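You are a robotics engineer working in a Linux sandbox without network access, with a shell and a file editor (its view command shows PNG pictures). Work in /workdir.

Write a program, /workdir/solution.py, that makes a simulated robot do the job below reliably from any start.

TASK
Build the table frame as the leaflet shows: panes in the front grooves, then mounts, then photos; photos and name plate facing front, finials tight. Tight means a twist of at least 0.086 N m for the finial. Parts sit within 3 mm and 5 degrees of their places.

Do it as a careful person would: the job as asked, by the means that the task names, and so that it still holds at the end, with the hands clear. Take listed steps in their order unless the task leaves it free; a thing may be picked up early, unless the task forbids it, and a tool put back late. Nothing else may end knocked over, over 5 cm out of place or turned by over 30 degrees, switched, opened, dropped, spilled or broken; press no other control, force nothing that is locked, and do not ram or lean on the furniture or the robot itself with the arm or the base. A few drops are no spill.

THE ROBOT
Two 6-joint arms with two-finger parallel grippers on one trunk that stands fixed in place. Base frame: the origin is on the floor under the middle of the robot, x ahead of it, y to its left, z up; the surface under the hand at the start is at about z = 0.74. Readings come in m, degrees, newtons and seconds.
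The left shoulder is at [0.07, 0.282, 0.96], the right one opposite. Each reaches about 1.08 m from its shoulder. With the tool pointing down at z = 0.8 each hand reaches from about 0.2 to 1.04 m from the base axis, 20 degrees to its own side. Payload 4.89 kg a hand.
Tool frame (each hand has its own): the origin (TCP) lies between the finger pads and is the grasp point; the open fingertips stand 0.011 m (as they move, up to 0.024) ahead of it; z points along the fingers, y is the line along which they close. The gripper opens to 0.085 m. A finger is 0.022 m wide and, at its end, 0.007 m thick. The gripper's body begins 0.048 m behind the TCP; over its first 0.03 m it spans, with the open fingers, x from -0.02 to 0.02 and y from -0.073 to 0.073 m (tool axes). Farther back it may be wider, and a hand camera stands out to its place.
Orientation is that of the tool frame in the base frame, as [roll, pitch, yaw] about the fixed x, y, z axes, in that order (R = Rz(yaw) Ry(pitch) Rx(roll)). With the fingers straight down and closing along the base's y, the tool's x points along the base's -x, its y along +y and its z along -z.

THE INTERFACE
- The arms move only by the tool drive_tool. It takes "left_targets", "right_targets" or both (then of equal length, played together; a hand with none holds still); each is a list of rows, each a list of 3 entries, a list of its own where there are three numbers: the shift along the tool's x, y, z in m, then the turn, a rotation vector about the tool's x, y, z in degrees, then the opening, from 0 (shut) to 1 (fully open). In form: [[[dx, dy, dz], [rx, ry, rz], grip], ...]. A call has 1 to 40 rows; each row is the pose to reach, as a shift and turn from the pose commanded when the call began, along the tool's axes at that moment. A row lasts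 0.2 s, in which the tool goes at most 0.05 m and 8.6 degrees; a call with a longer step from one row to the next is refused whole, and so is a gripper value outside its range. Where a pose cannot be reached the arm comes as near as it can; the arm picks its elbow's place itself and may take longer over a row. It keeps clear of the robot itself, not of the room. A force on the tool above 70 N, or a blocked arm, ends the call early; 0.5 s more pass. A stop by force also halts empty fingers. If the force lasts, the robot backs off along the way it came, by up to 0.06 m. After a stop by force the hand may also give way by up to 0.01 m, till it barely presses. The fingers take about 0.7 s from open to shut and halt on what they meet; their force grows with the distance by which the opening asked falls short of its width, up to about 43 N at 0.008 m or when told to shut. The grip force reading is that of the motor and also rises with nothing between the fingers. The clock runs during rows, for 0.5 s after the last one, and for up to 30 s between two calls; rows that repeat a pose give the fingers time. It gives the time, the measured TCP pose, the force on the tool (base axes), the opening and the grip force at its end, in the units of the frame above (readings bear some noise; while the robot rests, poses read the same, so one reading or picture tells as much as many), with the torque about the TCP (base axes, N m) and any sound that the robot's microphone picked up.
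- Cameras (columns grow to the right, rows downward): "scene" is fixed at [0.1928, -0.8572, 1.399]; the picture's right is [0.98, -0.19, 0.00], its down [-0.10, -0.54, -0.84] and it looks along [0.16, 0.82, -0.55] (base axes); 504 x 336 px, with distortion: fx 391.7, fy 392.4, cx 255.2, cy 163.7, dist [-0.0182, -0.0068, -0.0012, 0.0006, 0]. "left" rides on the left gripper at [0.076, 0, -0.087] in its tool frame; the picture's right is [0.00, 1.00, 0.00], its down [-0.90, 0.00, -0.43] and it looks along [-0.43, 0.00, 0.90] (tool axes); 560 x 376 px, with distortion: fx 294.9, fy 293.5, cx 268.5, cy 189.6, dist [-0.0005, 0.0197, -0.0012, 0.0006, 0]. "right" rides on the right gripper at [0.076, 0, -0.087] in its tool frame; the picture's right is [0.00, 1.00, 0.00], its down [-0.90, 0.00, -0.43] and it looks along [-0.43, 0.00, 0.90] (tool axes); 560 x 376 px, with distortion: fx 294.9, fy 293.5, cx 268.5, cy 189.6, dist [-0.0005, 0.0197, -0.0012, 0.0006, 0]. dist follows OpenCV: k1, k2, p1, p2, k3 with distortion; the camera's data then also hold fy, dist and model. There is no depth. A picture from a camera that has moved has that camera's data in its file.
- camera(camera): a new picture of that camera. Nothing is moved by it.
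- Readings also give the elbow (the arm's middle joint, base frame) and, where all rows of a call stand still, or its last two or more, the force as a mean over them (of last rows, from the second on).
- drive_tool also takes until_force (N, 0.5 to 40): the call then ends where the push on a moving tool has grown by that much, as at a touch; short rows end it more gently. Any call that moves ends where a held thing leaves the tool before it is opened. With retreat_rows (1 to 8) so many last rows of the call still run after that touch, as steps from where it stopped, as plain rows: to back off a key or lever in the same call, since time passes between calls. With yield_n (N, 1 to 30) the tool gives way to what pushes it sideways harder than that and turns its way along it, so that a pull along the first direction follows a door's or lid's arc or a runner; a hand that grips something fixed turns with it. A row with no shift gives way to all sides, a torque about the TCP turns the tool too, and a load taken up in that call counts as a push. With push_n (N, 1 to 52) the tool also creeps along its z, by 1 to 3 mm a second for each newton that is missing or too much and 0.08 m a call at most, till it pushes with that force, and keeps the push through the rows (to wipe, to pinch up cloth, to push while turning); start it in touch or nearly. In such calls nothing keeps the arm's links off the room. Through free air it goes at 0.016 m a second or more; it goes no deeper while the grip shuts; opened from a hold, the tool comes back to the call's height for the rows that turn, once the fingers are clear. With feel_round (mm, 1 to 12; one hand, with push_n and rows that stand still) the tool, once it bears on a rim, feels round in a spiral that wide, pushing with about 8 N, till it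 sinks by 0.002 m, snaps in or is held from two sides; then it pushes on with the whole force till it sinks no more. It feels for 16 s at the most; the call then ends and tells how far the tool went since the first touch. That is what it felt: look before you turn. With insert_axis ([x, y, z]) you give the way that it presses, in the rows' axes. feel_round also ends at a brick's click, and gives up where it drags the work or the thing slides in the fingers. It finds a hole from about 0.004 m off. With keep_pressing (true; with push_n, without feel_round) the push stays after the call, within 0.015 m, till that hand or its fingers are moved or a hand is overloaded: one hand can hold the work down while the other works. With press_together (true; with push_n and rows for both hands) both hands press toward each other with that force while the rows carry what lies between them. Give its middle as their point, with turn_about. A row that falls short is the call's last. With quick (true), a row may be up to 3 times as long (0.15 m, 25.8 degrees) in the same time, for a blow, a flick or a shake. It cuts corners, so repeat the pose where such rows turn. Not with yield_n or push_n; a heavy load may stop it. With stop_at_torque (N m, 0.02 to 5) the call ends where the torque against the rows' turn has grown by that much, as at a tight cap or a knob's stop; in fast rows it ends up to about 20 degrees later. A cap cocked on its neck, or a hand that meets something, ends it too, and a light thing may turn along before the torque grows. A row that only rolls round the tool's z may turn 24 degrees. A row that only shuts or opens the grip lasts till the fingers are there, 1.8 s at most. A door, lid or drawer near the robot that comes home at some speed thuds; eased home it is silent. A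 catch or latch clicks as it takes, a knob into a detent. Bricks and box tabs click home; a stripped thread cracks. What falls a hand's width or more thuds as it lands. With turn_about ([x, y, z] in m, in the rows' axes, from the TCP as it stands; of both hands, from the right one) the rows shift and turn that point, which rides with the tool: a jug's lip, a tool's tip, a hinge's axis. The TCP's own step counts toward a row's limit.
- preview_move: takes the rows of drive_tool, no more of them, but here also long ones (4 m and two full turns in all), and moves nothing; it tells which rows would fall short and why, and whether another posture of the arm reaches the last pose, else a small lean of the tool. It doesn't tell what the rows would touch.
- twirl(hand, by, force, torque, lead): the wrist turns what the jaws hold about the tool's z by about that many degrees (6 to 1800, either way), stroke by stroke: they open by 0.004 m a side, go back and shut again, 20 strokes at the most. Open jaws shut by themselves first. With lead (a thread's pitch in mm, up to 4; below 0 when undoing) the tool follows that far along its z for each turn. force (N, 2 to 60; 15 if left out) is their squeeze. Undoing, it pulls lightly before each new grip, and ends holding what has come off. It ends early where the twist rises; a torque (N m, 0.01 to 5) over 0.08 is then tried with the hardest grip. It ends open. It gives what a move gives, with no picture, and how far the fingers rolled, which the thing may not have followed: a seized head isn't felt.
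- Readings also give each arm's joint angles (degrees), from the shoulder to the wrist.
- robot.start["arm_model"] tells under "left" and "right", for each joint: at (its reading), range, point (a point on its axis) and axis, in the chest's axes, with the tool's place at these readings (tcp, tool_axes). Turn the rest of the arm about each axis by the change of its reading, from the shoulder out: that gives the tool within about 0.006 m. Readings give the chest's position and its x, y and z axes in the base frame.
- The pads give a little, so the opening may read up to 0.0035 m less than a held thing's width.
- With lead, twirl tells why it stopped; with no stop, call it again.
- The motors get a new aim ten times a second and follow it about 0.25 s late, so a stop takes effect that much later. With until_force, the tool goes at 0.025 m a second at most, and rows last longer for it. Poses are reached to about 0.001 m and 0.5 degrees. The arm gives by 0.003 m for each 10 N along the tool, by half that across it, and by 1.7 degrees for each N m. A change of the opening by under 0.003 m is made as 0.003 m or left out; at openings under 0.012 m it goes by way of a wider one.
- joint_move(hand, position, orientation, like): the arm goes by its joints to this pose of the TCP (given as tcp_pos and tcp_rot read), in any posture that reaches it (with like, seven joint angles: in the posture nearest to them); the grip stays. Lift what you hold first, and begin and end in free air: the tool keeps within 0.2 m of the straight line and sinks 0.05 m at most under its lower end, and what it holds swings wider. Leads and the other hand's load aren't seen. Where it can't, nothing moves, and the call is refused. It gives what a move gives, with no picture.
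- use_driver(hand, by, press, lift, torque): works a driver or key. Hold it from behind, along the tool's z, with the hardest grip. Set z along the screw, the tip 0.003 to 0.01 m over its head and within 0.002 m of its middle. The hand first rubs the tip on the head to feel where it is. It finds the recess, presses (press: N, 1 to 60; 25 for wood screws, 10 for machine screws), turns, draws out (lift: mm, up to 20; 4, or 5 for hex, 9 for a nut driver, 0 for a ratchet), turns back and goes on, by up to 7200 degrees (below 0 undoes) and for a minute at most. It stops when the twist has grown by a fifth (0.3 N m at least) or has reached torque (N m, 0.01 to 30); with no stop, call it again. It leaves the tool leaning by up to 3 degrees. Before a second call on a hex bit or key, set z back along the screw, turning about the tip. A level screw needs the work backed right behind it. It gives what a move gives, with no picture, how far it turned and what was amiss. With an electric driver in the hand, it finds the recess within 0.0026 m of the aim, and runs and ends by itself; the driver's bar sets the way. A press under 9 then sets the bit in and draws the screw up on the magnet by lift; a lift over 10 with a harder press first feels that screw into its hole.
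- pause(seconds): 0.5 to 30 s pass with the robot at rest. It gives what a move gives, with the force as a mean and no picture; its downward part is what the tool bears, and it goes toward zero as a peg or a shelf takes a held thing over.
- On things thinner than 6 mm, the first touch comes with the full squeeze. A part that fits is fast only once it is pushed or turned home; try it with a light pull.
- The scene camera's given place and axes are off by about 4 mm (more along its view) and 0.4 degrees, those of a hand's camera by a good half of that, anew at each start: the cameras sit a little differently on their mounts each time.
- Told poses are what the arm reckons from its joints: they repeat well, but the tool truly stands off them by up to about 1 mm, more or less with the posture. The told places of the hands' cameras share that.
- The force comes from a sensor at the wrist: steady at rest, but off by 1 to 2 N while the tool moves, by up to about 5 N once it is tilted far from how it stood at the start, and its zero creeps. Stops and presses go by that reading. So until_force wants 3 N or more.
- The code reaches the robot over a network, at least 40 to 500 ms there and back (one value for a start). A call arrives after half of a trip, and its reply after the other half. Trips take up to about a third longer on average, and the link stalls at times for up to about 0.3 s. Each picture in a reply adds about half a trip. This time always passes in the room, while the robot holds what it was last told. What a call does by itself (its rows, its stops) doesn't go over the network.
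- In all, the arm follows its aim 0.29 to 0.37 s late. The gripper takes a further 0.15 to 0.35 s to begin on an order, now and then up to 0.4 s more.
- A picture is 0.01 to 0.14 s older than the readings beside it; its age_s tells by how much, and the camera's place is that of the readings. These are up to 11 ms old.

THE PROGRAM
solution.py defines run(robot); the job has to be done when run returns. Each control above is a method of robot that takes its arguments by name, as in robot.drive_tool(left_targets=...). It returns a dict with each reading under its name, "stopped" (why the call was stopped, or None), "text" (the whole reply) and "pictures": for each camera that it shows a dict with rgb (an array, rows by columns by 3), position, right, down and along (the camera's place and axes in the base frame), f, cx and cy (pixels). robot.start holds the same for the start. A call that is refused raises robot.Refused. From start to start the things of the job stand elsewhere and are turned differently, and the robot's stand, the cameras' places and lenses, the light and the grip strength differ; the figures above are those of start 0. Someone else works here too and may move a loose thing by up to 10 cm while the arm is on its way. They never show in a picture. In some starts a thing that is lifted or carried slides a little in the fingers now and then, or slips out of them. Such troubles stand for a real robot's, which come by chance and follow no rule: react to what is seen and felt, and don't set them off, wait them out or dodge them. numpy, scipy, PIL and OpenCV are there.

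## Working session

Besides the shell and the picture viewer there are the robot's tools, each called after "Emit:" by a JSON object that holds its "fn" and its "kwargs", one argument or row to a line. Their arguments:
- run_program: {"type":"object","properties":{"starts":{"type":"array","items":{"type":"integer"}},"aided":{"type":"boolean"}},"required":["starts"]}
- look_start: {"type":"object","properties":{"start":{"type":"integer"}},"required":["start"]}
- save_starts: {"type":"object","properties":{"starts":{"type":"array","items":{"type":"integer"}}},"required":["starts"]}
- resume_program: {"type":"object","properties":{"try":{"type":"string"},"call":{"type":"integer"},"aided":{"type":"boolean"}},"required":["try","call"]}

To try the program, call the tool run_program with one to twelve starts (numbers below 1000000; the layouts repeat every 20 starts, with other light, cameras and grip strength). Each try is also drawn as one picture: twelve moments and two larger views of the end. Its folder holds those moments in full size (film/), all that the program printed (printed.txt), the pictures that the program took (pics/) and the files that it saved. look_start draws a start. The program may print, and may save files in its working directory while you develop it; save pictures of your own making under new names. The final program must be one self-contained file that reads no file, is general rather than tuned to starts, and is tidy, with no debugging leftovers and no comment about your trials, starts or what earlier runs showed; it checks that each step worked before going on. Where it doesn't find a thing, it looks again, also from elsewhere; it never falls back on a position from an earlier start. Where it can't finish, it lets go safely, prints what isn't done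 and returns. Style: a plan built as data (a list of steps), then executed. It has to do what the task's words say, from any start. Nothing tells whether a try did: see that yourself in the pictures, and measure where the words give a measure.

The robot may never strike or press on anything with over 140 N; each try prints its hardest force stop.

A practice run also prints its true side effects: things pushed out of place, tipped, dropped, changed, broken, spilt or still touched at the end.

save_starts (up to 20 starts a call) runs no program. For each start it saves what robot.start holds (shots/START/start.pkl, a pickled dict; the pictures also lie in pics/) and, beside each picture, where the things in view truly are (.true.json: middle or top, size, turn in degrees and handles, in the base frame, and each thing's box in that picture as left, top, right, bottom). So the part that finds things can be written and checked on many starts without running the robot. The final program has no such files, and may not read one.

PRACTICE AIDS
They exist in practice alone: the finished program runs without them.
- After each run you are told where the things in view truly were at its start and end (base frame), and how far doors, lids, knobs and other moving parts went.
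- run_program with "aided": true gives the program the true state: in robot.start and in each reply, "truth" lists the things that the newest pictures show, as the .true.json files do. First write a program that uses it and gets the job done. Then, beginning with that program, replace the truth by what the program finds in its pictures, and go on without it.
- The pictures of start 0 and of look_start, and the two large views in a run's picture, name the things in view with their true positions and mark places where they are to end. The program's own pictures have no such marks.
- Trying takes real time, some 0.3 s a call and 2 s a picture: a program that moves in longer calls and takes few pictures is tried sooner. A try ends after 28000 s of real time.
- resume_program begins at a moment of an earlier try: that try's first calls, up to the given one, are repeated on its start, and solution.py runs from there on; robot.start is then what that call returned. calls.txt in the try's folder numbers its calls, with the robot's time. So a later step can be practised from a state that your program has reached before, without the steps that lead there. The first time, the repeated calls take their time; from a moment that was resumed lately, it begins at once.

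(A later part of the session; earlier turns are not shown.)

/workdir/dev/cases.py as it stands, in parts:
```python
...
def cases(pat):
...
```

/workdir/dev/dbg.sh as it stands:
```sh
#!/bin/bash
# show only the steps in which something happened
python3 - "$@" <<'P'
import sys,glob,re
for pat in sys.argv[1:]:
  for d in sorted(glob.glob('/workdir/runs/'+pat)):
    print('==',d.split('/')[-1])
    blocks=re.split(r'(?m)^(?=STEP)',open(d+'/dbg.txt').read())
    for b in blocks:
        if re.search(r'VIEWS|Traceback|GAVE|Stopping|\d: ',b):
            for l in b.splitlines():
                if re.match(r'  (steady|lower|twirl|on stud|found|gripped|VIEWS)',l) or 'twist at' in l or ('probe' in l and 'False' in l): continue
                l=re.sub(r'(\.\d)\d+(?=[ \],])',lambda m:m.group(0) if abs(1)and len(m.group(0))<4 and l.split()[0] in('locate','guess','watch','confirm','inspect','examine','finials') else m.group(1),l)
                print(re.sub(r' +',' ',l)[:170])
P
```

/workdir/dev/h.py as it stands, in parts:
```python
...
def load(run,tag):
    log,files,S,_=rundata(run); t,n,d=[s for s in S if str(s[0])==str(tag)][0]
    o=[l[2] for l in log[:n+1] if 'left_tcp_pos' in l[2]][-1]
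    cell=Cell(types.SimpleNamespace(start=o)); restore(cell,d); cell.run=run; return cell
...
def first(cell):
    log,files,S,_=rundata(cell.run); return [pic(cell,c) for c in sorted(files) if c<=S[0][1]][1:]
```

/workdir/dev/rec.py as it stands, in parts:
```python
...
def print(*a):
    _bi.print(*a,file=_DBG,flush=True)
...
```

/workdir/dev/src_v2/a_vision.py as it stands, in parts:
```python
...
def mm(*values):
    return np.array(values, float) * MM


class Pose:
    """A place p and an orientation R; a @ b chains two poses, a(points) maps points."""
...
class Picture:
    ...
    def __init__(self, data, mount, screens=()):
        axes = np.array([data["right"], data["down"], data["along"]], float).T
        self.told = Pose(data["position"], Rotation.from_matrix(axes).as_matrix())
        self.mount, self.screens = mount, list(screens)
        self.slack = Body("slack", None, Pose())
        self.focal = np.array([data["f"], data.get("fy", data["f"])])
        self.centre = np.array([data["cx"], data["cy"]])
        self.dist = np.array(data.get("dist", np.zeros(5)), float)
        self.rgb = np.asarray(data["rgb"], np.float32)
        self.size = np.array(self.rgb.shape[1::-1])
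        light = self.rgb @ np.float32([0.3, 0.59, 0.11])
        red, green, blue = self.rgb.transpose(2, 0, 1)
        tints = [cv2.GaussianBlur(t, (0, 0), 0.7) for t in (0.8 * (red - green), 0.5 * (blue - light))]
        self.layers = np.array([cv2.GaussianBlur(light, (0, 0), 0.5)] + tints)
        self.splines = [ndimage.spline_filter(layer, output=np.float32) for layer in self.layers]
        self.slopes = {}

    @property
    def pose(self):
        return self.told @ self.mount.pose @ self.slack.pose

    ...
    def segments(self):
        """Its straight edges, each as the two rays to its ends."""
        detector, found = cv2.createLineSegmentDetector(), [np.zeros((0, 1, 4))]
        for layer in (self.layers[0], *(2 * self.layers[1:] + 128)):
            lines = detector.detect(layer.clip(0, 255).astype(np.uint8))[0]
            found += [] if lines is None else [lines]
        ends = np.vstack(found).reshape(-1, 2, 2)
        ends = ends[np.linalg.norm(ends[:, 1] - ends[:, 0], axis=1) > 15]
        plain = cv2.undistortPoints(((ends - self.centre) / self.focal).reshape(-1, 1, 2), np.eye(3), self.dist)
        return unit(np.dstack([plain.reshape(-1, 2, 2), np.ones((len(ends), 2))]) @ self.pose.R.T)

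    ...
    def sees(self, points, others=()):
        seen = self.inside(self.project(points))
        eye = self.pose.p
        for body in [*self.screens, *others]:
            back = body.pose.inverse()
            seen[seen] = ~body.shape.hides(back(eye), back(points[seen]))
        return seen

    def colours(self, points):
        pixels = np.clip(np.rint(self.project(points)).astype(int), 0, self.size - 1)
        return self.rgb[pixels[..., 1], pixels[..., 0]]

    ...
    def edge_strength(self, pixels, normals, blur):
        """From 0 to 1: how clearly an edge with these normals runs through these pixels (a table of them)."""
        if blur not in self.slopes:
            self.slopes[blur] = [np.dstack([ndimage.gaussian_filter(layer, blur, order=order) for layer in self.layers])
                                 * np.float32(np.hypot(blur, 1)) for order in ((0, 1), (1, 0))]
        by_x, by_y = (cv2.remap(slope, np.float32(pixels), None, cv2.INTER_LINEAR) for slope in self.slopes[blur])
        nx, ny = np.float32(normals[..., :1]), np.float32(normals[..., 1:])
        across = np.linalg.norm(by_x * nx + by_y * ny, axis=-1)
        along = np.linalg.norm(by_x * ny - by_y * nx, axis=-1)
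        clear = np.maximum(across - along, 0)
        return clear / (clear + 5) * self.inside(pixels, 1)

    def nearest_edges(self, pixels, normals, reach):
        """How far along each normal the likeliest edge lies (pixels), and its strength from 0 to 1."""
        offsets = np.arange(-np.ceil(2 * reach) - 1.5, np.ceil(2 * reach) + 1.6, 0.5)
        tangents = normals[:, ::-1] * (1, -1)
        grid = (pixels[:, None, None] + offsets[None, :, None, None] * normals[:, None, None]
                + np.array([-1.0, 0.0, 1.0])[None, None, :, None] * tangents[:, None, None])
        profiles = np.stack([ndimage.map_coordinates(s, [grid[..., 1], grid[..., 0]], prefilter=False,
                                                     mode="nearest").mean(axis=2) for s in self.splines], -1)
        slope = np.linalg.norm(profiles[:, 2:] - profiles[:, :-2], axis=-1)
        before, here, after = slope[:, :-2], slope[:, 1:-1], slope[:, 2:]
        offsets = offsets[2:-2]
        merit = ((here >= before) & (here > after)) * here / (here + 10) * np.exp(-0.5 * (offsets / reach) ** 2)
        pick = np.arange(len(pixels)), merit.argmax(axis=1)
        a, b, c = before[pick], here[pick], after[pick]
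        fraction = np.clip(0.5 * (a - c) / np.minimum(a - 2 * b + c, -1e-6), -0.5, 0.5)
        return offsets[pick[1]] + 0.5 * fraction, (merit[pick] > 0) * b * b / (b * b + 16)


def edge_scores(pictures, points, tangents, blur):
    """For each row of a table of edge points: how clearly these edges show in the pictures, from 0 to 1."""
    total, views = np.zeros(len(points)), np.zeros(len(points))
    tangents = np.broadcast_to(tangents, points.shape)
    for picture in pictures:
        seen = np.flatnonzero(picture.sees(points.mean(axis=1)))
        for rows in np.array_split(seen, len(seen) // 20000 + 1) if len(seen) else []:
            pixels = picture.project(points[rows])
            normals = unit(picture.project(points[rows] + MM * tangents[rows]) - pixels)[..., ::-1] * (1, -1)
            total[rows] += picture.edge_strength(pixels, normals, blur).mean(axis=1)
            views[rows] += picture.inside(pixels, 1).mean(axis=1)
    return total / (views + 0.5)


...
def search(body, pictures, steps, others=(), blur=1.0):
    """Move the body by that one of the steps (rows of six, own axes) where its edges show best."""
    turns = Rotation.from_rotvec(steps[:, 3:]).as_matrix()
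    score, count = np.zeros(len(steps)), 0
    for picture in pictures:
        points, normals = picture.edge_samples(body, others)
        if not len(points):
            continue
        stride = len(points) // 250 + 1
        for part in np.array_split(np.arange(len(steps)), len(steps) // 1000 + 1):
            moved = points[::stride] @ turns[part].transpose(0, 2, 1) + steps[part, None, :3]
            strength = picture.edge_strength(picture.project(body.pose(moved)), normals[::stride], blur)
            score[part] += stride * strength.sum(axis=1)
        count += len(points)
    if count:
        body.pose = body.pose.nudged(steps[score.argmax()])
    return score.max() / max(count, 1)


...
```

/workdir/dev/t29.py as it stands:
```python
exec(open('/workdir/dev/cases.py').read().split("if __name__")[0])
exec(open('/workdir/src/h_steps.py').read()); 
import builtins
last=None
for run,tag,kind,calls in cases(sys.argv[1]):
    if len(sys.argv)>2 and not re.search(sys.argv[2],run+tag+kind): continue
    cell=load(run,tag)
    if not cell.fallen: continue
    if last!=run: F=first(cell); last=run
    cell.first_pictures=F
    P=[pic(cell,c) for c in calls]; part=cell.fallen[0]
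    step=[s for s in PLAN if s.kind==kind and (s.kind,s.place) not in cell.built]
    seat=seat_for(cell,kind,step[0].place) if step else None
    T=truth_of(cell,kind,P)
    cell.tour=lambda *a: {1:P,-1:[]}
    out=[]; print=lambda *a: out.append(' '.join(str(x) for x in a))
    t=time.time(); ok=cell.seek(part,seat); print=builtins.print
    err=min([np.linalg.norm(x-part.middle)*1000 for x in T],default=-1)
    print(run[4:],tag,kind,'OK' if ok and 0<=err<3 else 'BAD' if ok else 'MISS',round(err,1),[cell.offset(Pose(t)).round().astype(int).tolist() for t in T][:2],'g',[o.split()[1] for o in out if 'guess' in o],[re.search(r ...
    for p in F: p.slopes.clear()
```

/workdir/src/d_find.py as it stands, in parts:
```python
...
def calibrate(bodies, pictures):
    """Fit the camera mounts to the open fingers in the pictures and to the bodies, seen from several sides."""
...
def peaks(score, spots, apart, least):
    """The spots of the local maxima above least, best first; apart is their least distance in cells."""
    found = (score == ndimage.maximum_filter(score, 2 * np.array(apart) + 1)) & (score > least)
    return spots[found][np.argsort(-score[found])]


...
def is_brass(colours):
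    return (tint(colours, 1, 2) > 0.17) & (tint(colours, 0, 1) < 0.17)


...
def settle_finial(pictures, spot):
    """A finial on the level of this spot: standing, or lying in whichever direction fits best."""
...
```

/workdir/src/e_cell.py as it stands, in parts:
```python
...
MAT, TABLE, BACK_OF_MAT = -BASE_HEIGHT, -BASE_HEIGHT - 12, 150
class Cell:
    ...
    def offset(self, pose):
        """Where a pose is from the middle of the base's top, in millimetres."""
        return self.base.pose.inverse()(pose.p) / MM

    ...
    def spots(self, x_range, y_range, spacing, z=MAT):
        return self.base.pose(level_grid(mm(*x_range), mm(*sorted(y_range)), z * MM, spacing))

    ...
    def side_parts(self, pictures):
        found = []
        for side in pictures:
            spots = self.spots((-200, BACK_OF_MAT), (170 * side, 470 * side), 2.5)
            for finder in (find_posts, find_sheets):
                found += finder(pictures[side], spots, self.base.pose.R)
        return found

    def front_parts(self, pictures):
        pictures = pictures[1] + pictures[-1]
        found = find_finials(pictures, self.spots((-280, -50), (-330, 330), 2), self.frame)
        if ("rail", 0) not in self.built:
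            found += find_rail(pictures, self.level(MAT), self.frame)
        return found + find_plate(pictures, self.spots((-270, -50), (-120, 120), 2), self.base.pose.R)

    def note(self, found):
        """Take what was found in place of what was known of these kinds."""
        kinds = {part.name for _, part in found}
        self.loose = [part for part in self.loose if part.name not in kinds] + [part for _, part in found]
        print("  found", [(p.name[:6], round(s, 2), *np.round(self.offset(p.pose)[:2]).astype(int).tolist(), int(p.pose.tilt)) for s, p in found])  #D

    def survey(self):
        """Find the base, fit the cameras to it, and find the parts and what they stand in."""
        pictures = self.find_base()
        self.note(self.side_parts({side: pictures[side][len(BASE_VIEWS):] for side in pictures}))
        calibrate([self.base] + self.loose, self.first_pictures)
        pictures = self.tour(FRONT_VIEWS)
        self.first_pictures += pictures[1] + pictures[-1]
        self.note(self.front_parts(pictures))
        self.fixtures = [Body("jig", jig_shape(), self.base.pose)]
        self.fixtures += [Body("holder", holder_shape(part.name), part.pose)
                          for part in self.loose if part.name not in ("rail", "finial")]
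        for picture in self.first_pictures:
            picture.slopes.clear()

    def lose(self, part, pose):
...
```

```bash
cd /workdir; dev/dbg.sh '015_start10[468]' | cut -c1-150
```

```text
== 015_start104
STEP 13 rail 0 [7] 378
 inspect rail 0.82 [-77.02 36.93 -29.86] [-0.03 -0.3 0.09 0. -0. -0.02]
 room 3.0 left [ -3.7 0. 29.8 123.1 123.1 8.6] (36, 26) [ 0.1 0.0 -0.9]
 take rail 26.4 [-0.8 -0.1 0.0 -0.2 0.2 -0.0] [0.3 0.8 0.3] 31.6
 DROP rail [-85.2 37.0 29.6]
rail 1: dropped
 guess 0.86 [-4.11 0.81 -0.46 -0.02 -1.92 -0.58]
 sought rail [-81.1 37.4 -30.3] [ 0.0 -1.9 3.2] True
 room 3.0 left [ -1.8 0. 28.3 125.2 125.2 4.3] (36, 26) [ 0.1 0.0 -0.9]
 take rail 26.4 [ 0.1 2.5 0.2 -0.0 0.0 -0.1] [-0.5 1.1 -0.3] 31.8
 lifted 425 26.4 [ 0.3 1.3 -1.3] [ 0.1 10.7 -79.2 -0.0 0.0 -0.1]
 #426 drive l t=899 [ 380.4 -12.6 1016.2] [173.9, 0.0, 93.4] F [0.2, 1.0, 0.4] w 0.0 heard: thud | stopped in row 5 (left hand): the held thing left t
rail 1: the rail slipped out of the fingers
 guess 0.87 [ 1.63 -1.47 -0.32 0.06 -0.4 -0.39]
 sought rail [-75.3 35.5 -30.1] [ 0.0 -0.4 3.4] False
 inspect rail 0.81 [-75.25 35.12 -29.95] [ 0.02 -0.46 0.23 0. -0. -0.02]
 room 3.0 left [ -5.5 15. 31.2 120.9 120.9 12.7] (36, 26) [ 0.2 0.0 -0.9]
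 take rail 0.0 [-1.2 0.1 -5.1 0.1 -0.3 0.0] [-3. -0.1 12.9] 23.1
rail 1: the fingers did not get hold of the rail
 guess 0.3 [ 0.19 -0.1 23.9 0.04 -0.52 0.01]
 locate rail 80 [0.91 0.9 0.9 0.87 0.87 0.84] [ 461.1 -98.38 929.26 0.25 -104.95 -0.09]
 inspect rail 0.86 [-66.73 35.59 -29.66] [-0.07 -0.16 0.37 0. -0. -0. ]
 GAVE UP the rail lies where the fingers cannot get at it
STEP 15 finial 0 [None] 559
 inspect finial 0.82 [-155.24 204.26 -19.59] [ 0.37 0.35 -0.06 -1.54 -0. -0. ]
 room 3.0 left [-16.4 0. 0. 127.2 -0. 127.2] (34, 21) [-0. 0. -1.]
 take finial 20.3 [ 0.0 0.4 0.5 0.1 -0. -0.0] [-0.4 1.5 -0.7] 31.8
 stand -89.9 0 [ -0.0 0. 15.9 -127.2 0. -127.2] [-135. 119.9 1.6]
 stood [-135.3 119.3 -19.6] [-0.2 1.4 -1.2]
 inspect finial 0.5 [-135.42 119.03 -19.58] [ -0.11 -0.03 0.35 -10.44 0.11 -0.09]
 room 3.0 left [-20.2 0. 9.4 151.8 -0. 96.7] (34, 21) [-0.0 0.4 -0.9]
 take finial 21.7 [-0.1 0.0 -0.0 0.1 -0.2 -0.0] [-0.1 1.3 -0.3] 31.7
 #583 drive l t=1459 [327.9 59.9 818.7] [-179.7, 25.1, -79.8] F [0.0, 0.4, -1.9] w 0.0 stopped in row 5 (left hand): the held thing left the tool
finial 1: the finial slipped out of the fingers
 guess 0.13 [ 0.52 0.04 0.1 0.38 -0.54 -0.06]
 finials [(0.73, 0, 50, 156, 0)]
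 inspect finial 0.67 [-163.03 -80.21 -14.43] [-0.11 0.01 0.1 -0. -0. 0. ]
 room 3.0 right [ 0. 0. 15.2 127.2 -127.2 -0. ] (34, 21) [ 0. 0. -1.]
 take finial 20.7 [ 0.4 0.6 -0.5 -0.1 0. -0. ] [ 0.4 -1.5 0.5] 31.5
 watch 0.72 [-0.04 0.58 1.2 -5.38 -0.02 0. ] 20.7 623
 confirm finial 0.74 [ 0.02 0.09 0.44 0.2 0.11 -0.11] 637 1734.3
STEP 17 finial 3 [4] 664
 inspect finial 0.58 [-174.39 122.78 -19.23] [ 0.44 -0.42 1. 1.78 0. -0. ]
 room 3.0 left [-20.2 0. 9.4 151.8 -0. 96.7] (34, 21) [ 0.0 0.4 -0.9]
 take finial 20.3 [ 0.5 -0.1 -0.0 0.0 0.2 0.0] [-0.6 -0.7 -0.1] 32.2
 DROP finial [-174.5 122.9 20.8]
finial 4: dropped
 guess 0.67 [-0.05 -1.23 -8.14 0.65 -1.12 0.07]
 finials [(0.75, 0, 152, 156, 0), (0.73, 0, 51, 156, 0), (0.72, 0, -50, 155, 0), (0.61, 202, 380, -20, 89)]
 sought finial [202.1 379.5 -19.5] [-61.7 73.7 61.7] True
 room 3.0 left [ -23.2 -9.3 10.8 -136.9 -15.3 -87.2] (34, 21) [-0.4 -0.3 -0.8]
 take finial 4.4 [ 0.6 -0.3 -0.0 0.0 0.0 0.1] [-0.9 0. -0.7] 32.2
finial 4: the fingers did not get hold of the finial
 guess 0.66 [-0.33 -0.76 -8.05 0.54 -0.34 -0.13]
 finials [(0.62, 3, 148, 151, 90)]
 inspect finial 0.57 [-175.45 129.97 -18.98] [ 0.18 -0.47 0.93 0.71 0. -0. ]
 room 3.0 left [-20.2 0. 9.4 151.8 -0. 96.7] (34, 21) [ 0.0 0.4 -0.9]
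 take finial 20.7 [-0.6 -0.3 -0.3 0.0 -0.1 -0.2] [-0.5 -0.9 -0.4] 31.4
 stand -64.8 -55 [ 0.6 0. 22.6 151.9 -0. 96.5] [-135. 138.9 -1.8]
 stood [-135.5 120.0 -11.5] [-1.9 1.5 -0.4]
 inspect finial 0.62 [-135.79 122.89 -14.32] [-2.29 -0.22 -3.24 -7.81 -7.73 89.67]
 room 3.0 left [ 0. 0. 15.2 127.2 127.2 0. ] (34, 21) [ 0. 0. -1.]
 take finial 20.7 [-0.2 0.0 -0.2 0. 0.1 -0.3 ] [-1.1 -0.5 -0.8] 31.4
 watch 0.66 [-0.05 -0.17 0.77 0.01 0. 0. ] 20.7 776
 confirm finial 0.73 [ 0.09 -0.02 0.2 0.09 -0.21 0.04] 789 2437.1
STEP 18 name plate 0 [8] 789
 inspect name plate 0.84 [-163.15 -0.12 -29.95] [-0.02 -0. -0.02 -0. 0. -0.28]
 room 3.0 right [ -6.2 0. 31.4 0. 158. 0. ] (85, 70) [ 0.3 -0. -0.9]
 take name plate 69.9 [-0.2 0.7 -0.4 0.0 -0.1 0.1] [-0.4 -0.9 0.3] 31.7
 DROP name plate [-27.9 0.2 12.1]
name plate 1: dropped
 guess 0.42 [ 0.45 0.11 24.19 0.3 -1.06 0.19]
 guess 0.31 [ 0.54 -0.16 0.49 -0.39 -0.71 0.09]
 locate name plate 80 [1.56 1.04] [389.09 -72.11 767.49 74.51 51.26 -47.51]
 sought name plate [-73.0 -22.1 -14.0] [ 74.5 51.2 -47.5] True
 room 3.0 right [-22.6 -20. 15. 69.2 69.2 69.2] (42, 30.0) [ 0.4 -0.0 -0.9 ]
 take name plate 30.0 [-0.1 -0.0 -0.0 -0.0 0.0 0.0] [-0.5 -0.5 1.2] 31.5
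 lifted 834 30.0 [-0.5 -0.6 -0.6] [ 34.2 4.5 -71.8 -0.1 0.0 0.0]
 watch 0.77 [ 0.26 -0.51 0.04 0.1 -0.08 -1.04] 30.0 838
 watch 0.8 [-0.12 -0.04 -0.13 -0.47 0.53 0.91] 30.0 843
 examine [0.37 0. 0.17 0. ] [ 19.55 -15.09 22.81 -69.11 -68.94 -69.93]
 hand over [ 0. 31.3 -2.3 35.1 35.1 -84.9] (14, 2.0) [ 410.2 -75.1 1142.6 -126.6 -52. -21.4]
 take name plate 2.1 [-0.2 -0.7 -0.1 -0. 0.0 -0.2] [-1.6 3.3 -1.5] 25.7
 hand over [ -6.2 0. 31.4 0. 158. 0. ] (85, 70) [ 424.4 -28.1 1159.1 65.1 112.2 -72.1]
 take name plate 69.9 [-0.1 -0.4 -0.1 -0.0 -0.1 0.1] [ 2.4 -1.6 4.5] 32.0
 watch 0.9 [ 0.25 -0.03 -0.51 0.03 -0.37 -0.05] 69.9 870
 confirm name plate 0.64 [-0.4 0.12 0.88 -0. -0.05 0.04] 882 2671.0
== 015_start106
STEP 13 rail 0 [2] 372
 inspect rail 0.93 [-103.1 0.16 -29.8 ] [-0.03 0.13 -0.01 0. 0. -0.04]
 room 3.0 left [ 0. 0. 26.6 127.2 127.2 0. ] (36, 26) [ 0. 0. -1.]
rail 1: the fingers met something on the way to the rail
 guess 0.21 [ 0.03 0.07 0.03 -0.01 -0.86 -0.02]
 locate rail 80 [1.37 1.37 1.16 0.99 0.88 0.86] [ 348.66 -131.65 764.18 0.54 179.94 0.02]
 sought rail [-113.2 -81.6 -29.7] [ 0.0 -0.0 -0.3] True
 room 3.0 right [ 0. 0. 26.6 127.2 -127.2 -0. ] (36, 26) [ 0. 0. -1.]
 take rail 25.9 [ 0.0 0.8 -1.1 -0.0 -0.1 0.2] [0.4 0.7 0.5] 28.8
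 DROP rail [-114.1 -82.0 -0.4]
rail 1: dropped
 guess 0.18 [ 0.23 0.07 -0.37 -0.08 -1.26 -0.07]
 locate rail 80 [1.38 1.38 1.02 0.92 0.86 0.86] [ 346.75 -131.86 764.24 179.95 -0.43 -0.37]
 sought rail [-115.2 -81.8 -29.6] [-0.0 0.2 -0.2] True
 room 3.0 right [ 0. 0. 26.6 127.2 -127.2 -0. ] (36, 26) [-0. -0. -1.]
 take rail 25.9 [ 0.6 0.2 -0.3 0.0 0.1 0.0] [-0.4 0.5 1.1] 28.5
 lifted 448 25.9 [-0.4 0.3 -1.6] [ 0.7 0.4 -80.6 0.0 0.1 0.1]
 watch 0.88 [-0.01 -0.04 0.33 0.02 0.19 0.19] 25.9 452
 watch 0.77 [-0.28 0.32 -0.13 0.13 -0.36 0.21] 25.9 457
 examine [1.68 1.68 1.94 1.94] [ -1. 0.28 26.76 -126.6 127.49 -0.13]
 watch 0.93 [-0.03 0.35 -0.41 -0. 0.03 -0.17] 25.9 462
 confirm rail 0.87 [ 0.22 -0.57 -0.51 0.1 0.04 -0.22] 483 1085.2
STEP 17 finial 3 [4] 567
 inspect finial 0.69 [-162.73 -139.95 -14.56] [ 0.35 -0.15 -0.31 -0. -0. 0. ]
 room 3.0 right [ 0. 0. 15.2 127.2 -127.2 -0. ] (34, 21) [ 0. 0. -1.]
 take finial 20.9 [ 0.6 -0.1 0.2 0.1 0.1 -0.2 ] [-2.2 -0.8 4.1] 29.0
 DROP finial [-163.0 -139.3 25.5]
finial 4: dropped
 guess 0.8 [ 0.25 0.85 -0.51 -0.19 -1.06 0.13]
 sought finial [-162.4 -139.1 -15.0] [-0.1 -1.0 0.1] False
 inspect finial 0.71 [-162.28 -138.72 -14.76] [ 0.21 0.38 0.31 0.19 1.06 -0.13]
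 room 3.0 right [ 0. 0. 15.2 127.2 -127.2 -0. ] (34, 21) [ 0. 0. -1.]
 take finial 20.9 [-0.5 -0.3 -0.5 0.2 -0.3 0.3 ] [-0.7 -0.1 -0.1] 28.7
 watch 0.65 [ 0.12 0.55 0.66 -0.17 -0.04 -0. ] 20.9 605
 confirm finial 0.82 [0.35 0.54 0.48 0.07 0.1 0.17] 622 1979.3
STEP 18 name plate 0 [3] 622
 inspect name plate 0.87 [-162.9 0.08 -29.91] [ 0.3 0.17 -0.25 0. -0. 0.01]
 room 3.0 right [ -6.2 0. 31.4 0. 158. 0. ] (85, 70) [ 0.3 0. -0.9]
 take name plate 70.1 [-0.4 -0.3 -0.6 -0.1 -0.3 -0.0] [-2.7 -0.2 0.3] 28.9
 DROP name plate [-162.8 -0.5 9.9 ]
name plate 1: dropped
 guess 0.9 [-0.33 3.6 -0.74 -0.05 -0.04 -0.15]
 sought name plate [-163.2 3.6 -30.6] [-0.0 -0.0 0.0] True
 room 3.0 left [ -6.2 0. 31.4 0. 158. 0. ] (85, 70) [ 0.3 -0. -0.9]
 take name plate 70.1 [-0.3 0.3 -0.2 -0.1 -0.0 -0.1] [-1.3 -1.1 -0.1] 28.7
 lifted 667 70.1 [-0.8 -0.9 -0.9] [-30.1 0.3 -73.9 -0.1 -0.0 -0.1]
 watch 0.82 [ 0.53 0.24 0.88 -0.27 0.96 0.39] 70.1 671
 watch 0.86 [ 0.53 -0.17 -0.48 0.27 -1.38 -0.36] 70.1 676
 examine [ 0.65 0.01 0.1 -0.01] [ 5.29 0.07 31.77 -0.04 -158.36 -0. ]
 watch 0.92 [-0.21 0.05 0.07 0.05 -0.04 -0.04] 70.1 681
 confirm name plate 0.77 [-0.02 -0.49 -0.34 -0.34 0.07 -0.04] 693 2146.7
== 015_start108
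STEP 13 rail 0 [5] 373
 inspect rail 0.92 [-120.24 50.89 -30.18] [-0.22 -0.07 -0.23 0. -0. -0.08]
 room 3.0 left [ 0. 0. 26.6 127.2 127.2 0. ] (36, 26) [ 0. 0. -1.]
 take rail 26.0 [ 0.0 0.4 -0.1 -0.1 -0.2 0.0] [-0.1 0.2 1. ] 20.2
 DROP rail [-120.2 51.0 29.5]
rail 1: dropped
 guess 0.93 [ 0.31 0.37 0.15 -0.03 0.47 -0.1 ]
 sought rail [-119.9 51.2 -30.0] [-0.0 0.4 -1.9] False
 inspect rail 0.91 [-119.96 51.29 -29.95] [-0.05 0.04 0.07 0. -0. -0.08]
 room 3.0 left [ 0. 0. 26.6 127.2 127.2 0. ] (36, 26) [-0.0 -0. -1. ]
 take rail 26.0 [-0.1 -0.0 -0.1 0.0 0.1 0.0] [-0.7 0.2 0.6] 21.0
 watch 0.92 [ 0.14 -0.25 0.04 0.05 -0. 0.1 ] 26.0 425
 confirm rail 0.84 [-0.04 -0.05 -0.02 0.08 0.13 0.05] 441 1077.6
STEP 18 name plate 0 [9] 606
 inspect name plate 0.92 [-162.8 -0.23 -30.11] [ 0.21 -0.11 -0.27 -0. 0. -0.08]
 room 3.0 right [ -6.2 0. 31.4 0. 158. 0. ] (85, 70) [ 0.3 -0. -0.9]
 take name plate 70.1 [ 0.5 0.4 -0. -0.1 -0. -0.0] [2. 0.1 0.5] 21.2
 DROP name plate [-27.4 -0.1 12.3 ]
name plate 1: dropped
 guess 0.84 [ 0.37 -0.06 -20.3 -0.69 -0.85 -0.24]
 guess 0.4 [ 0.21 -0.12 -21.7 -0.51 -0.37 0.05]
 locate name plate 80 [1.34 0.83 0.75 0.69 0.61] [391.85 -48.52 752.67 -0.37 86.21 0.19]
 sought name plate [-70.0 1.4 -29.0] [-0.3 86.2 0.1] True
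 GAVE UP the name plate lies where the fingers cannot get at it
```

```bash
cd /workdir; grep -h "found" runs/015_start10[02468]/dbg.txt | grep -v "end po" | cut -c1-260; cat > dev/t31.py <<'E'
exec(open('/workdir/dev/h.py').read())
import resource
def rss(t): print(t,resource.getrusage(resource.RUSAGE_SELF).ru_maxrss//1024,'MB',round(time.process_time(),1),'s',flush=True)
run=sys.argv[1]; cell=load(run,'survey'); rss('load')
truth=cell.loose; cell.loose=[]
for a in cell.arms.values(): a.mount.pose=Pose()
F=first(cell); rss('pics %d'%len(F))
def side(P): return {s:[p for p in P if p.mount is cell.arms[s].mount] for s in (1,-1)}
A=F[:16]; print(calibrate([cell.base],A)); rss('calibrate')
S=side(A); cell.note(cell.side_parts({s:S[s][3:] for s in S})); rss('sides')
calibrate([cell.base]+cell.loose,A); rss('cal2')
cell.note(cell.front_parts(side(F[16:]))); rss('front')
print([round(min(np.linalg.norm(t.pose.p-b.pose.p) for t in truth)*1000,2) for b in cell.loose])
E
python3 dev/t31.py 015_start102
```

```text
  found [('finial', 0.77, -163, 80, 0), ('finial', 0.68, -173, -69, 89), ('finial', 0.66, -163, 140, 0), ('rail', 0.92, -103, 0, 0), ('name p', 0.77, -163, 0, 0)]
  found [('finial', 0.62, -175, -143, 90), ('name p', 0.77, -163, 0, 0)]
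  found [('finial', 0.78, -163, 80, 0), ('finial', 0.74, -163, 140, 0), ('finial', 0.67, -163, -80, 0), ('rail', 0.91, -103, 0, 0), ('name p', 0.73, -163, 0, 0)]
  found [('finial', 0.8, -63, 69, 90), ('name p', 0.75, -163, -1, 0)]
  found [('name p', 0.73, -163, 0, 0)]
  found [('name p', 0.77, -163, 0, 0)]
  found [('name p', 0.74, -163, -1, 0)]
  found [('name p', 0.76, -163, 0, 0)]
  found [('finial', 0.74, -172, 94, 90), ('finial', 0.69, -155, 204, 90), ('finial', 0.68, -163, -80, 0), ('rail', 0.89, -77, 37, 0), ('name p', 0.71, -163, 0, 0)]
  found [('finial', 0.72, -172, 94, 89), ('finial', 0.66, -155, 204, 90), ('finial', 0.65, -163, -80, 0), ('finial', 0.64, -163, -140, 0), ('rail', 0.89, -67, 36, 0), ('name p', 0.73, -163, 0, 0)]
  found [('finial', 0.69, -174, 124, 90), ('rail', 0.88, -67, 36, 0), ('name p', 0.73, -163, 0, 0)]
  found [('finial', 0.72, -175, 131, 89), ('rail', 0.88, -67, 36, 0), ('name p', 0.74, -163, 0, 0)]
  found [('finial', 0.85, -163, 80, 0), ('finial', 0.79, -163, -80, 0), ('finial', 0.77, -163, 140, 0), ('finial', 0.71, -163, -140, 0), ('rail', 0.96, -103, 0, 0), ('name p', 0.86, -163, 0, 0)]
  found [('finial', 0.85, -187, -109, 89), ('finial', 0.76, -163, 80, 0), ('finial', 0.75, -184, -244, 89), ('finial', 0.65, -163, 140, 0), ('rail', 0.91, -120, 51, 0), ('name p', 0.76, -163, 0, 0)]
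load 115 MB 0.6 s
pics 22 288 MB 1.0 s
0.9198194737447972
calibrate 409 MB 3.6 s
  found [('end po', np.float64(0.86), -145, 250, 0), ('double', np.float64(0.79), -45, 250, 0), ('mount', np.float64(0.83), 100, 365, 0), ('mount', np.float64(0.77), 100, 245, 0), ('pane', np.float64(0.81), -75, 365, 0), ('pane', np.float64(0.82), -160, 365, 0), ('pane', np.float64(0.73), 10, 365, 0), ('end po', np.float64(0.73), -145, -250, 0), ('double', np.float64(0.67), -45, -250, 0), ('boat p', np.float64(0.69), 70, -358, 0), ('sunset', np.float64(0.71), -160, -358, 0), ('mount', np.float64(0.65), 100, -240, 0), ('hill p', np.float64(0.7), -45, -372, 0)]
sides 666 MB 15.7 s
cal2 666 MB 20.7 s
  found [('finial', np.float64(0.78), -163, 80, 0), ('finial', np.float64(0.74), -163, 140, 0), ('finial', np.float64(0.67), -163, -80, 0), ('rail', np.float64(0.91), -103, 0, 0), ('name p', np.float64(0.73), -163, 0, 0)]
front 791 MB 29.2 s
[np.float64(0.0), np.float64(0.0), np.float64(0.0), np.float64(0.0), np.float64(0.0), np.float64(0.0), np.float64(0.0), np.float64(0.0), np.float64(0.0), np.float64(0.01), np.float64(0.0), np.float64(0.01), np.float64(0.0), np.float64(0.0), np.float64(0.0), np.float64(0.0), np.float64(0.0), np.float64(0.0)]
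```

```bash
cd /workdir; cat > dev/ed.py <<'E'
def sub(f,a,b):
    s=open('/workdir/src/'+f).read(); assert s.count(a)==1,(f,a,s.count(a)); open('/workdir/src/'+f,'w').write(s.replace(a,b))
E
python3 - <<'E'
exec(open('dev/ed.py').read())
sub('a_vision.py','''        self.rgb = np.asarray(data["rgb"], np.float32)
        self.size = np.array(self.rgb.shape[1::-1])
        light = self.rgb @ np.float32([0.3, 0.59, 0.11])
        red, green, blue = self.rgb.transpose(2, 0, 1)
        tints = [cv2.GaussianBlur(t, (0, 0), 0.7) for t in (0.8 * (red - green), 0.5 * (blue - light))]
        self.layers = np.array([cv2.GaussianBlur(light, (0, 0), 0.5)] + tints)
        self.splines = [ndimage.spline_filter(layer, output=np.float32) for layer in self.layers]
        self.slopes = {}
''','''        self.rgb = np.array(data["rgb"], np.uint8)
        self.size = np.array(self.rgb.shape[1::-1])

    def layers(self):
        """Its brightness and two tints."""
        red, green, blue = cv2.split(np.float32(self.rgb))
        light = 0.3 * red + 0.59 * green + 0.11 * blue
        tints = [cv2.GaussianBlur(t, (0, 0), 0.7) for t in (0.8 * (red - green), 0.5 * (blue - light))]
        return [cv2.GaussianBlur(light, (0, 0), 0.5), *tints]

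    @functools.lru_cache(20)
    def splines(self):
        return [ndimage.spline_filter(layer, output=np.float32) for layer in self.layers()]

    @functools.lru_cache(14)
    def slopes(self, blur):
        """How steeply the blurred layers rise along the rows and along the columns."""
        layers, offsets = cv2.merge(self.layers()), np.arange(-7, 8)
        bell = cv2.getGaussianKernel(len(offsets), blur).ravel()
        ramp = bell * offsets / blur ** 2 * np.hypot(blur, 1)
        return cv2.sepFilter2D(layers, -1, ramp, bell), cv2.sepFilter2D(layers, -1, bell, ramp)
''')
sub('a_vision.py','''        for layer in (self.layers[0], *(2 * self.layers[1:] + 128)):
''','''        light, *tints = self.layers()
        for layer in (light, *(2 * t + 128 for t in tints)):
''')
sub('a_vision.py','''        if blur not in self.slopes:
            self.slopes[blur] = [np.dstack([ndimage.gaussian_filter(layer, blur, order=order) for layer in self.layers])
                                 * np.float32(np.hypot(blur, 1)) for order in ((0, 1), (1, 0))]
''','')
sub('a_vision.py','in self.slopes[blur])','in self.slopes(blur))')
sub('a_vision.py','for s in self.splines]','for s in self.splines()]')
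sub('a_vision.py','return self.rgb[pixels[..., 1], pixels[..., 0]]','return self.rgb[pixels[..., 1], pixels[..., 0]].astype(float)')
sub('a_vision.py','len(seen) // 20000 + 1','points[seen].size // 200000 + 1')
sub('a_vision.py','len(steps) // 1000 + 1','len(steps) // 300 + 1')
sub('e_cell.py','''        for picture in self.first_pictures:
            picture.slopes.clear()
''','')
E
sed -i '/slopes.clear/d' dev/t29.py; python3 dev/t31.py 015_start102 | cut -c1-400 | sed 's/np.float64//g'
```

```text
load 115 MB 0.6 s
pics 22 133 MB 0.8 s
0.9198194715711806
calibrate 258 MB 3.5 s
  found [('end po', (0.86), -145, 250, 0), ('double', (0.79), -45, 250, 0), ('mount', (0.83), 100, 365, 0), ('mount', (0.77), 100, 245, 0), ('pane', (0.81), -75, 365, 0), ('pane', (0.82), -160, 365, 0), ('pane', (0.73), 10, 365, 0), ('end po', (0.73), -145, -250, 0), ('double', (0.67), -45, -250, 0), ('boat p
sides 307 MB 14.7 s
cal2 307 MB 19.6 s
  found [('finial', (0.78), -163, 80, 0), ('finial', (0.74), -163, 140, 0), ('finial', (0.67), -163, -80, 0), ('rail', (0.91), -103, 0, 0), ('name p', (0.73), -163, 0, 0)]
front 325 MB 27.5 s
[(0.0), (0.0), (0.0), (0.0), (0.0), (0.0), (0.0), (0.0), (0.0), (0.01), (0.0), (0.01), (0.0), (0.0), (0.0), (0.0), (0.0), (0.0)]
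```

```bash
cd /workdir; cat > dev/t32.py <<'E'
exec(open('/workdir/dev/cases.py').read().split("if __name__")[0])
def cands(cell,pictures,spots):
    brass, views = np.zeros(spots.shape[:-1]), np.zeros(spots.shape[:-1])
    middles = spots + mm(0, 0, 13)
    for picture in pictures:
        seen = picture.sees(middles.reshape(-1, 3), cell.frame).reshape(views.shape)
        brass += seen * is_brass(picture.colours(middles)); views += seen
    score = ndimage.gaussian_filter(brass / np.maximum(views, 1), 2)
    out=[]
    for spot in peaks(score, spots, (5, 5), 0.3)[:10]:
        i=np.unravel_index(np.linalg.norm(spots-spot,axis=-1).argmin(),score.shape)
        s,f=settle_finial(pictures,spot); out.append((score[i],s,f,views[i]))
    return out
def true_finials(P):
    T={}
    for p in P:
        for t in p.truth or []:
            if t['name']=='finial' and 'centre' in t: T[tuple(np.round(t['centre'],3))]=1
    return np.array(list(T)).reshape(-1,3)
def show(cell,C,T):
    return ' '.join('%s%.2f/%.2f(%d,%d,%s)'%('T' if len(T) and cdist(T,[f.pose.p]).min()<0.008 else 'f',b,s,*cell.offset(f.pose)[:2],'L' if f.pose.tilt>45 else 'S') for b,s,f,v in C)
if __name__=='__main__':
  for f in sorted(glob.glob('/workdir/runs/01[345]*/states.pkl')):
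    run=f.split('/')[-2]; cell=load(run,'survey'); P=first(cell)[16:]
    T=true_finials(P); print(run,len(T),show(cell,cands(cell,P,cell.spots((-280,-50),(-330,330),2)),T),flush=True)
E
python3 dev/t32.py
```

```text
013_start1 1 f0.93/0.72(-174,-161,L) f0.90/0.77(-162,-80,S) f0.86/0.59(-60,322,L) f0.84/0.86(-171,101,L) T0.82/0.81(-175,181,L) f0.77/0.53(-55,-330,L)
013_start10 1 f0.92/0.45(-64,326,L) f0.90/0.69(-162,-140,S) T0.87/0.83(-153,189,L) f0.87/0.75(-162,-80,S) f0.84/0.47(-57,-333,S) f0.79/0.82(-162,80,S)
013_start12 1 f0.92/0.60(-173,-210,L) f0.89/0.49(-59,323,L) f0.88/0.76(-176,-88,L) f0.85/0.82(-183,104,L) f0.83/0.46(-55,-329,L) T0.83/0.70(-163,140,S)
013_start13 1 f0.91/0.72(-184,-122,L) f0.90/0.60(-61,324,L) f0.89/0.73(-167,-83,L) f0.80/0.71(-178,83,L) T0.78/0.74(-162,140,S) f0.77/0.44(-57,-330,L)
013_start14 1 f0.93/0.47(-61,321,S) f0.92/0.79(-169,-120,L) f0.84/0.84(-182,-65,L) f0.80/0.84(-183,76,L) T0.79/0.70(-163,139,S) f0.78/0.49(-58,-329,L)
013_start3 1 f0.95/0.79(-156,-197,L) f0.95/0.56(-62,321,L) f0.90/0.78(-162,-80,S) f0.83/0.39(-64,-325,S) T0.83/0.72(-162,140,S) f0.83/0.80(-162,80,S)
014_start15 1 f0.92/0.58(-62,322,L) f0.88/0.75(-162,-80,S) f0.88/0.68(-172,-165,L) T0.87/0.81(-161,190,L) f0.84/0.75(-162,80,S) f0.82/0.39(-56,-328,L)
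014_start16 1 f0.93/0.65(-163,-139,S) f0.91/0.71(-163,-80,S) T0.91/0.78(-176,182,L) f0.81/0.76(-162,80,S) f0.79/0.48(-61,-328,L) f0.66/0.45(-66,328,S)
014_start17 1 f0.90/0.64(-61,325,L) f0.88/0.65(-163,-140,S) f0.87/0.70(-163,-80,S) T0.77/0.70(-163,139,S) f0.74/0.77(-163,80,S) f0.68/0.42(-54,-330,L)
014_start18 1 f0.93/0.45(-59,321,L) f0.91/0.62(-162,-140,S) f0.89/0.71(-162,-80,S) T0.79/0.76(-171,123,L) f0.78/0.74(-162,80,S) f0.74/0.40(-55,-327,L)
014_start19 1 f0.93/0.66(-168,-135,L) f0.92/0.68(-162,-80,S) T0.90/0.68(-167,210,L) f0.86/0.66(-163,79,S) f0.83/0.56(-54,-337,S) f0.77/0.37(-63,328,L)
014_start2 1 f0.92/0.68(-163,-140,S) f0.89/0.69(-163,-80,S) T0.85/0.64(-162,139,S) f0.84/0.42(-63,329,L) f0.82/0.72(-163,79,S) f0.76/0.51(-52,-325,L)
015_start100 1 f0.93/0.56(-174,-143,L) f0.91/0.52(-61,322,L) f0.84/0.77(-162,80,S) f0.82/0.68(-172,-68,L) T0.82/0.66(-162,139,S) f0.75/0.44(-55,-331,L)
015_start102 1 f0.93/0.48(-60,319,L) f0.93/0.50(-162,-140,S) f0.93/0.67(-162,-80,S) f0.83/0.78(-162,79,S) T0.82/0.74(-162,139,S) f0.72/0.34(-55,-332,L)
015_start104 1 f0.92/0.37(-62,321,L) f0.90/0.68(-163,-79,S) f0.90/0.57(-163,-139,S) T0.88/0.69(-155,204,L) f0.79/0.43(-52,-325,L) f0.77/0.74(-172,94,L)
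015_start106 1 f0.92/0.71(-163,-139,S) f0.89/0.49(-60,321,L) f0.89/0.79(-163,-80,S) T0.88/0.77(-162,139,S) f0.87/0.45(-60,-332,L) f0.84/0.85(-163,79,S)
015_start108 2 f0.91/0.75(-183,-243,L) f0.83/0.54(-56,-334,L) T0.83/0.76(-162,79,S) T0.81/0.65(-162,139,S) f0.80/0.85(-186,-109,L) f0.78/0.50(-63,323,S)
```

```bash
cd /workdir; cat > dev/t33.py <<'E'
exec(open('/workdir/dev/t32.py').read().split("if __name__")[0].replace("np.maximum(views, 1)","np.maximum(views, 3)").replace("spots, (5, 5), 0.3)","spots, (5, 5), 0.45)"))
def show(cell,C): return ' '.join('%.2f/%.2f/%d(%d,%d,%d,%s)'%(b,s,v,*cell.offset(f.pose),'L' if f.pose.tilt>45 else 'S') for b,s,f,v in C)
for f in sorted(glob.glob('/workdir/runs/01[35]*/states.pkl'))[::2]:
    run=f.split('/')[-2]; cell=load(run,'survey'); P=first(cell)[16:]
    print(run,show(cell,cands(cell,P,cell.spots((-280,-50),(-330,330),2))),flush=True)
for run,tag,kind,calls in cases('015_start10[02468]'):
    if kind!='finial': continue
    cell=load(run,tag); P=[pic(cell,c) for c in calls]
    y=cell.offset(cell.fallen[0].pose)[1] if cell.fallen else 0
    print(run,tag,len(P),round(y))
    for z in (MAT,TABLE,0,140):
        print('   ',z,show(cell,cands(cell,P,cell.spots((-45,45) if z>=0 else (-260,260),(y-260,y+260),2,z))),flush=True)
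E
timeout 560 python3 dev/t33.py
```

```text
Traceback (most recent call last):
  File "/workdir/dev/t33.py", line 1, in <module>
    exec(open('/workdir/dev/t32.py').read().split("if __name__")[0].replace("np.maximum(views, 1)","np.maximum(views, 3)").replace("spots, (5, 5), 0.3)","spots, (5, 5), 0.45)"))
    ~~~~^^^^^^^^^^^^^^^^^^^^^^^^^^^^^^^^^^^^^^^^^^^^^^^^^^^^^^^^^^^^^^^^^^^^^^^^^^^^^^^^^^^^^^^^^^^^^^^^^^^^^^^^^^^^^^^^^^^^^^^^^^^^^^^^^^^^^^^^^^^^^^^^^^^^^^^^^^^^^^^^^^^^^^^^^
  File "<string>", line 1
    exec(open('/workdir/dev/cases.py').read().split("
                                                    ^
SyntaxError: unterminated string literal (detected at line 1)
```

```bash
cd /workdir; sed -i '1s/.split("if __name__")\[0\]/.rsplit("if __name__",1)[0]/' dev/t33.py; timeout 570 python3 dev/t33.py
```

```text
013_start1 0.93/0.72/4(-174,-161,-19,L) 0.90/0.77/5(-162,-80,-14,S) 0.84/0.86/6(-171,101,-20,L) 0.82/0.81/4(-175,181,-19,L)
013_start12 0.92/0.60/4(-173,-210,-19,L) 0.88/0.76/6(-176,-88,-19,L) 0.85/0.82/6(-183,104,-19,L) 0.83/0.70/5(-163,140,-14,S)
013_start14 0.92/0.79/5(-169,-120,-19,L) 0.84/0.84/6(-182,-65,-19,L) 0.80/0.84/6(-183,76,-19,L) 0.79/0.70/4(-163,139,-14,S)
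015_start100 0.93/0.56/5(-174,-143,-19,L) 0.84/0.77/5(-162,80,-14,S) 0.82/0.68/5(-172,-68,-19,L) 0.82/0.66/4(-162,139,-14,S)
015_start104 0.90/0.68/5(-163,-79,-14,S) 0.90/0.57/4(-163,-139,-14,S) 0.88/0.69/4(-155,204,-19,L) 0.77/0.74/6(-172,94,-19,L)
015_start108 0.91/0.75/3(-183,-243,-19,L) 0.83/0.76/5(-162,79,-14,S) 0.81/0.65/5(-162,139,-14,S) 0.80/0.85/6(-186,-109,-20,L)
015_start102 seek470 11 49
    -30 0.90/0.69/9(-163,-140,-14,S) 0.87/0.70/8(-163,-80,-14,S) 0.80/0.73/10(-163,139,-14,S) 0.60/0.44/11(-164,18,-19,L) 0.59/0.39/10(-164,-18,-19,L)
    -42 0.88/0.50/9(-164,-143,-26,S) 0.87/0.45/8(-164,-81,-25,S) 0.81/0.38/10(-165,141,-26,S) 0.59/0.35/11(-165,17,-31,L) 0.57/0.36/10(-164,-20,-30,L)
    0 
    140 0.80/0.42/9(0,50,154,S)
015_start102 seek513 11 49
    -30 0.87/0.69/8(-163,-79,-14,S) 0.86/0.29/8(154,199,-14,S) 0.80/0.69/10(-163,139,-14,S) 0.59/0.45/11(-164,19,-20,L) 0.56/0.39/10(-164,-19,-19,L)
    -42 0.92/0.69/7(158,203,-31,L) 0.85/0.43/8(-165,-81,-25,S) 0.80/0.42/10(-165,140,-25,S) 0.59/0.35/11(-174,-2,-31,L)
    0 
    140 0.84/0.37/9(0,50,154,S)
015_start102 seek543 6 203
    -30 1.00/0.24/4(246,360,-14,S) 1.00/0.30/3(256,388,-19,L) 1.00/0.30/3(256,388,-19,L) 1.00/0.27/3(256,386,-19,L) 1.00/0.27/3(257,383,-19,L) 1.00/0.32/3(257,381,-19,L) 1.00/0.26/3(244,377,-14,S) 1.00/0.29/3(244,364,-19,L) 1.00/0.29/3(242,368,-19,L) 1.00/0.26/4(242,366,-19,L)
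    -42 1.00/0.36/4(246,401,-26,S) 1.00/0.29/4(254,354,-31,L) 1.00/0.33/4(254,352,-31,L) 1.00/0.31/4(247,351,-31,L) 1.00/0.30/4(247,351,-31,L) 1.00/0.34/5(253,346,-31,L) 1.00/0.38/5(248,343,-26,S) 1.00/0.38/5(248,343,-26,S) 1.00/0.37/4(242,414,-31,L) 1.00/0.34/5(253,409,-26,S)
    0 
    140 0.88/0.45/3(5,53,151,L)
015_start102 seek594 6 138
    -30 0.99/0.37/3(215,361,-14,S) 0.89/0.85/4(-163,-80,-14,S) 0.81/0.51/4(152,204,-19,L) 0.74/0.83/6(-160,138,-14,S)
    -42 0.97/0.35/3(224,362,-31,L) 0.91/0.85/4(159,203,-31,L) 0.86/0.49/5(-164,-84,-26,S) 0.76/0.52/6(-158,141,-30,L)
    0 
    140 0.77/0.48/3(0,50,155,S)
015_start102 seek626 11 52
    -30 0.87/0.70/8(-163,-79,-14,S) 0.86/0.52/8(-63,68,-19,L) 0.83/0.29/8(159,205,-14,S) 0.59/0.44/11(-164,19,-19,L) 0.58/0.40/10(-164,-18,-19,L)
    -42 0.89/0.69/7(158,203,-31,L) 0.86/0.31/8(-64,70,-31,L) 0.86/0.42/8(-165,-81,-26,S) 0.59/0.34/11(-174,-1,-31,L)
    0 
    140 0.82/0.41/9(0,50,154,S)
015_start102 seek667 6 152
    -30 1.00/0.37/3(224,356,-19,L) 1.00/0.33/3(235,351,-19,L) 1.00/0.32/3(226,357,-19,L) 1.00/0.37/3(226,356,-19,L) 1.00/0.27/3(228,364,-14,S) 1.00/0.33/3(235,351,-19,L) 1.00/0.32/3(229,363,-19,L) 1.00/0.27/3(228,364,-14,S) 1.00/0.34/3(230,363,-19,L) 1.00/0.34/3(230,363,-19,L)
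    -42 1.00/0.35/3(236,375,-31,L) 1.00/0.32/3(236,358,-31,L) 1.00/0.30/3(235,375,-26,S) 1.00/0.29/3(234,372,-26,S) 1.00/0.31/3(239,361,-26,S) 1.00/0.31/3(239,361,-26,S) 1.00/0.32/3(237,375,-31,L) 1.00/0.33/3(236,358,-31,L) 1.00/0.30/3(241,361,-31,L) 1.00/0.29/3(241,361,-31,L)
    0 
    140 0.88/0.69/5(-5,142,155,S) 0.84/0.47/4(2,50,155,S)
015_start102 seek821 11 0
    -30 0.83/0.41/4(153,198,-19,L)
    -42 0.88/0.85/4(159,203,-31,L)
    0 
    140 0.89/0.55/8(0,-50,155,S) 0.89/0.62/3(0,151,155,S) 0.85/0.37/7(0,50,156,S)
015_start102 seek852 6 203
    -30 1.00/0.36/5(242,344,-19,L) 1.00/0.32/3(256,385,-19,L) 1.00/0.31/3(246,380,-19,L) 1.00/0.31/3(246,380,-19,L) 1.00/0.28/3(243,365,-19,L) 1.00/0.28/3(242,365,-19,L) 1.00/0.28/3(243,365,-19,L) 1.00/0.27/3(242,364,-14,S) 1.00/0.28/4(242,365,-19,L) 1.00/0.30/4(250,355,-19,L)
    -42 1.00/0.30/4(248,365,-26,S) 1.00/0.34/4(244,396,-31,L) 1.00/0.29/4(258,393,-31,L) 1.00/0.32/4(245,377,-26,S) 1.00/0.28/4(245,380,-31,L) 1.00/0.31/4(245,379,-31,L) 1.00/0.32/4(245,377,-26,S) 1.00/0.32/4(245,377,-26,S) 1.00/0.32/4(245,377,-26,S) 1.00/0.31/4(245,379,-31,L)
    0 
    140 0.89/0.72/4(0,151,155,S) 0.88/0.50/3(1,49,155,S)
015_start102 seek911 11 0
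    -30 0.84/0.45/4(153,198,-19,L)
    -42 0.87/0.82/4(158,203,-31,L)
    0 
    140 0.90/0.68/3(0,151,155,S) 0.89/0.56/8(0,-50,155,S) 0.86/0.38/7(0,50,156,S)
015_start104 seek588 11 119
    -30 0.93/0.76/7(-163,-139,-14,S) 0.87/0.68/9(-163,-79,-14,S) 0.86/0.71/11(-173,123,-19,L) 0.67/0.53/2(239,337,-14,S)
    -42 0.86/0.44/9(-164,-83,-26,S) 0.83/0.43/11(-173,125,-26,S) 0.76/0.33/7(-163,-147,-26,S) 0.68/0.41/2(242,338,-26,S)
    0 
    140 0.92/0.73/8(0,50,155,S)
015_start104 seek692 11 123
    -30 0.86/0.73/11(-175,130,-19,L) 0.74/0.40/3(234,329,-19,L)
    -42 0.83/0.42/11(-177,131,-31,L) 0.78/0.42/3(242,338,-26,S)
    0 
    140 0.94/0.75/6(0,151,155,S) 0.92/0.71/8(0,50,155,S) 0.59/0.72/2(0,-50,155,S)
015_start104 seek724 6 380
    -30 1.00/0.37/6(238,362,-19,L) 1.00/0.34/6(253,407,-19,L) 1.00/0.29/6(250,400,-14,S) 1.00/0.29/6(250,400,-14,S) 1.00/0.29/6(244,396,-19,L) 1.00/0.29/6(244,396,-19,L) 1.00/0.31/6(243,396,-14,S) 1.00/0.34/6(249,390,-19,L) 1.00/0.34/6(249,390,-19,L) 1.00/0.33/6(241,375,-19,L)
    -42 1.00/0.34/6(224,377,-31,L) 1.00/0.34/6(224,377,-31,L) 1.00/0.34/6(224,377,-31,L) 1.00/0.34/6(224,377,-31,L) 1.00/0.34/6(224,377,-31,L) 1.00/0.34/6(224,377,-31,L) 1.00/0.36/6(210,378,-26,S) 1.00/0.36/6(214,385,-31,L) 1.00/0.31/6(215,396,-31,L) 1.00/0.33/6(221,399,-26,S)
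    0 
    140 
015_start106 seek581 6 -139
    -30 0.79/0.77/6(-162,-138,-15,S)
    -42 0.79/0.45/6(-164,-138,-26,S)
    0 
    140 0.92/0.73/4(0,-51,155,S)
```

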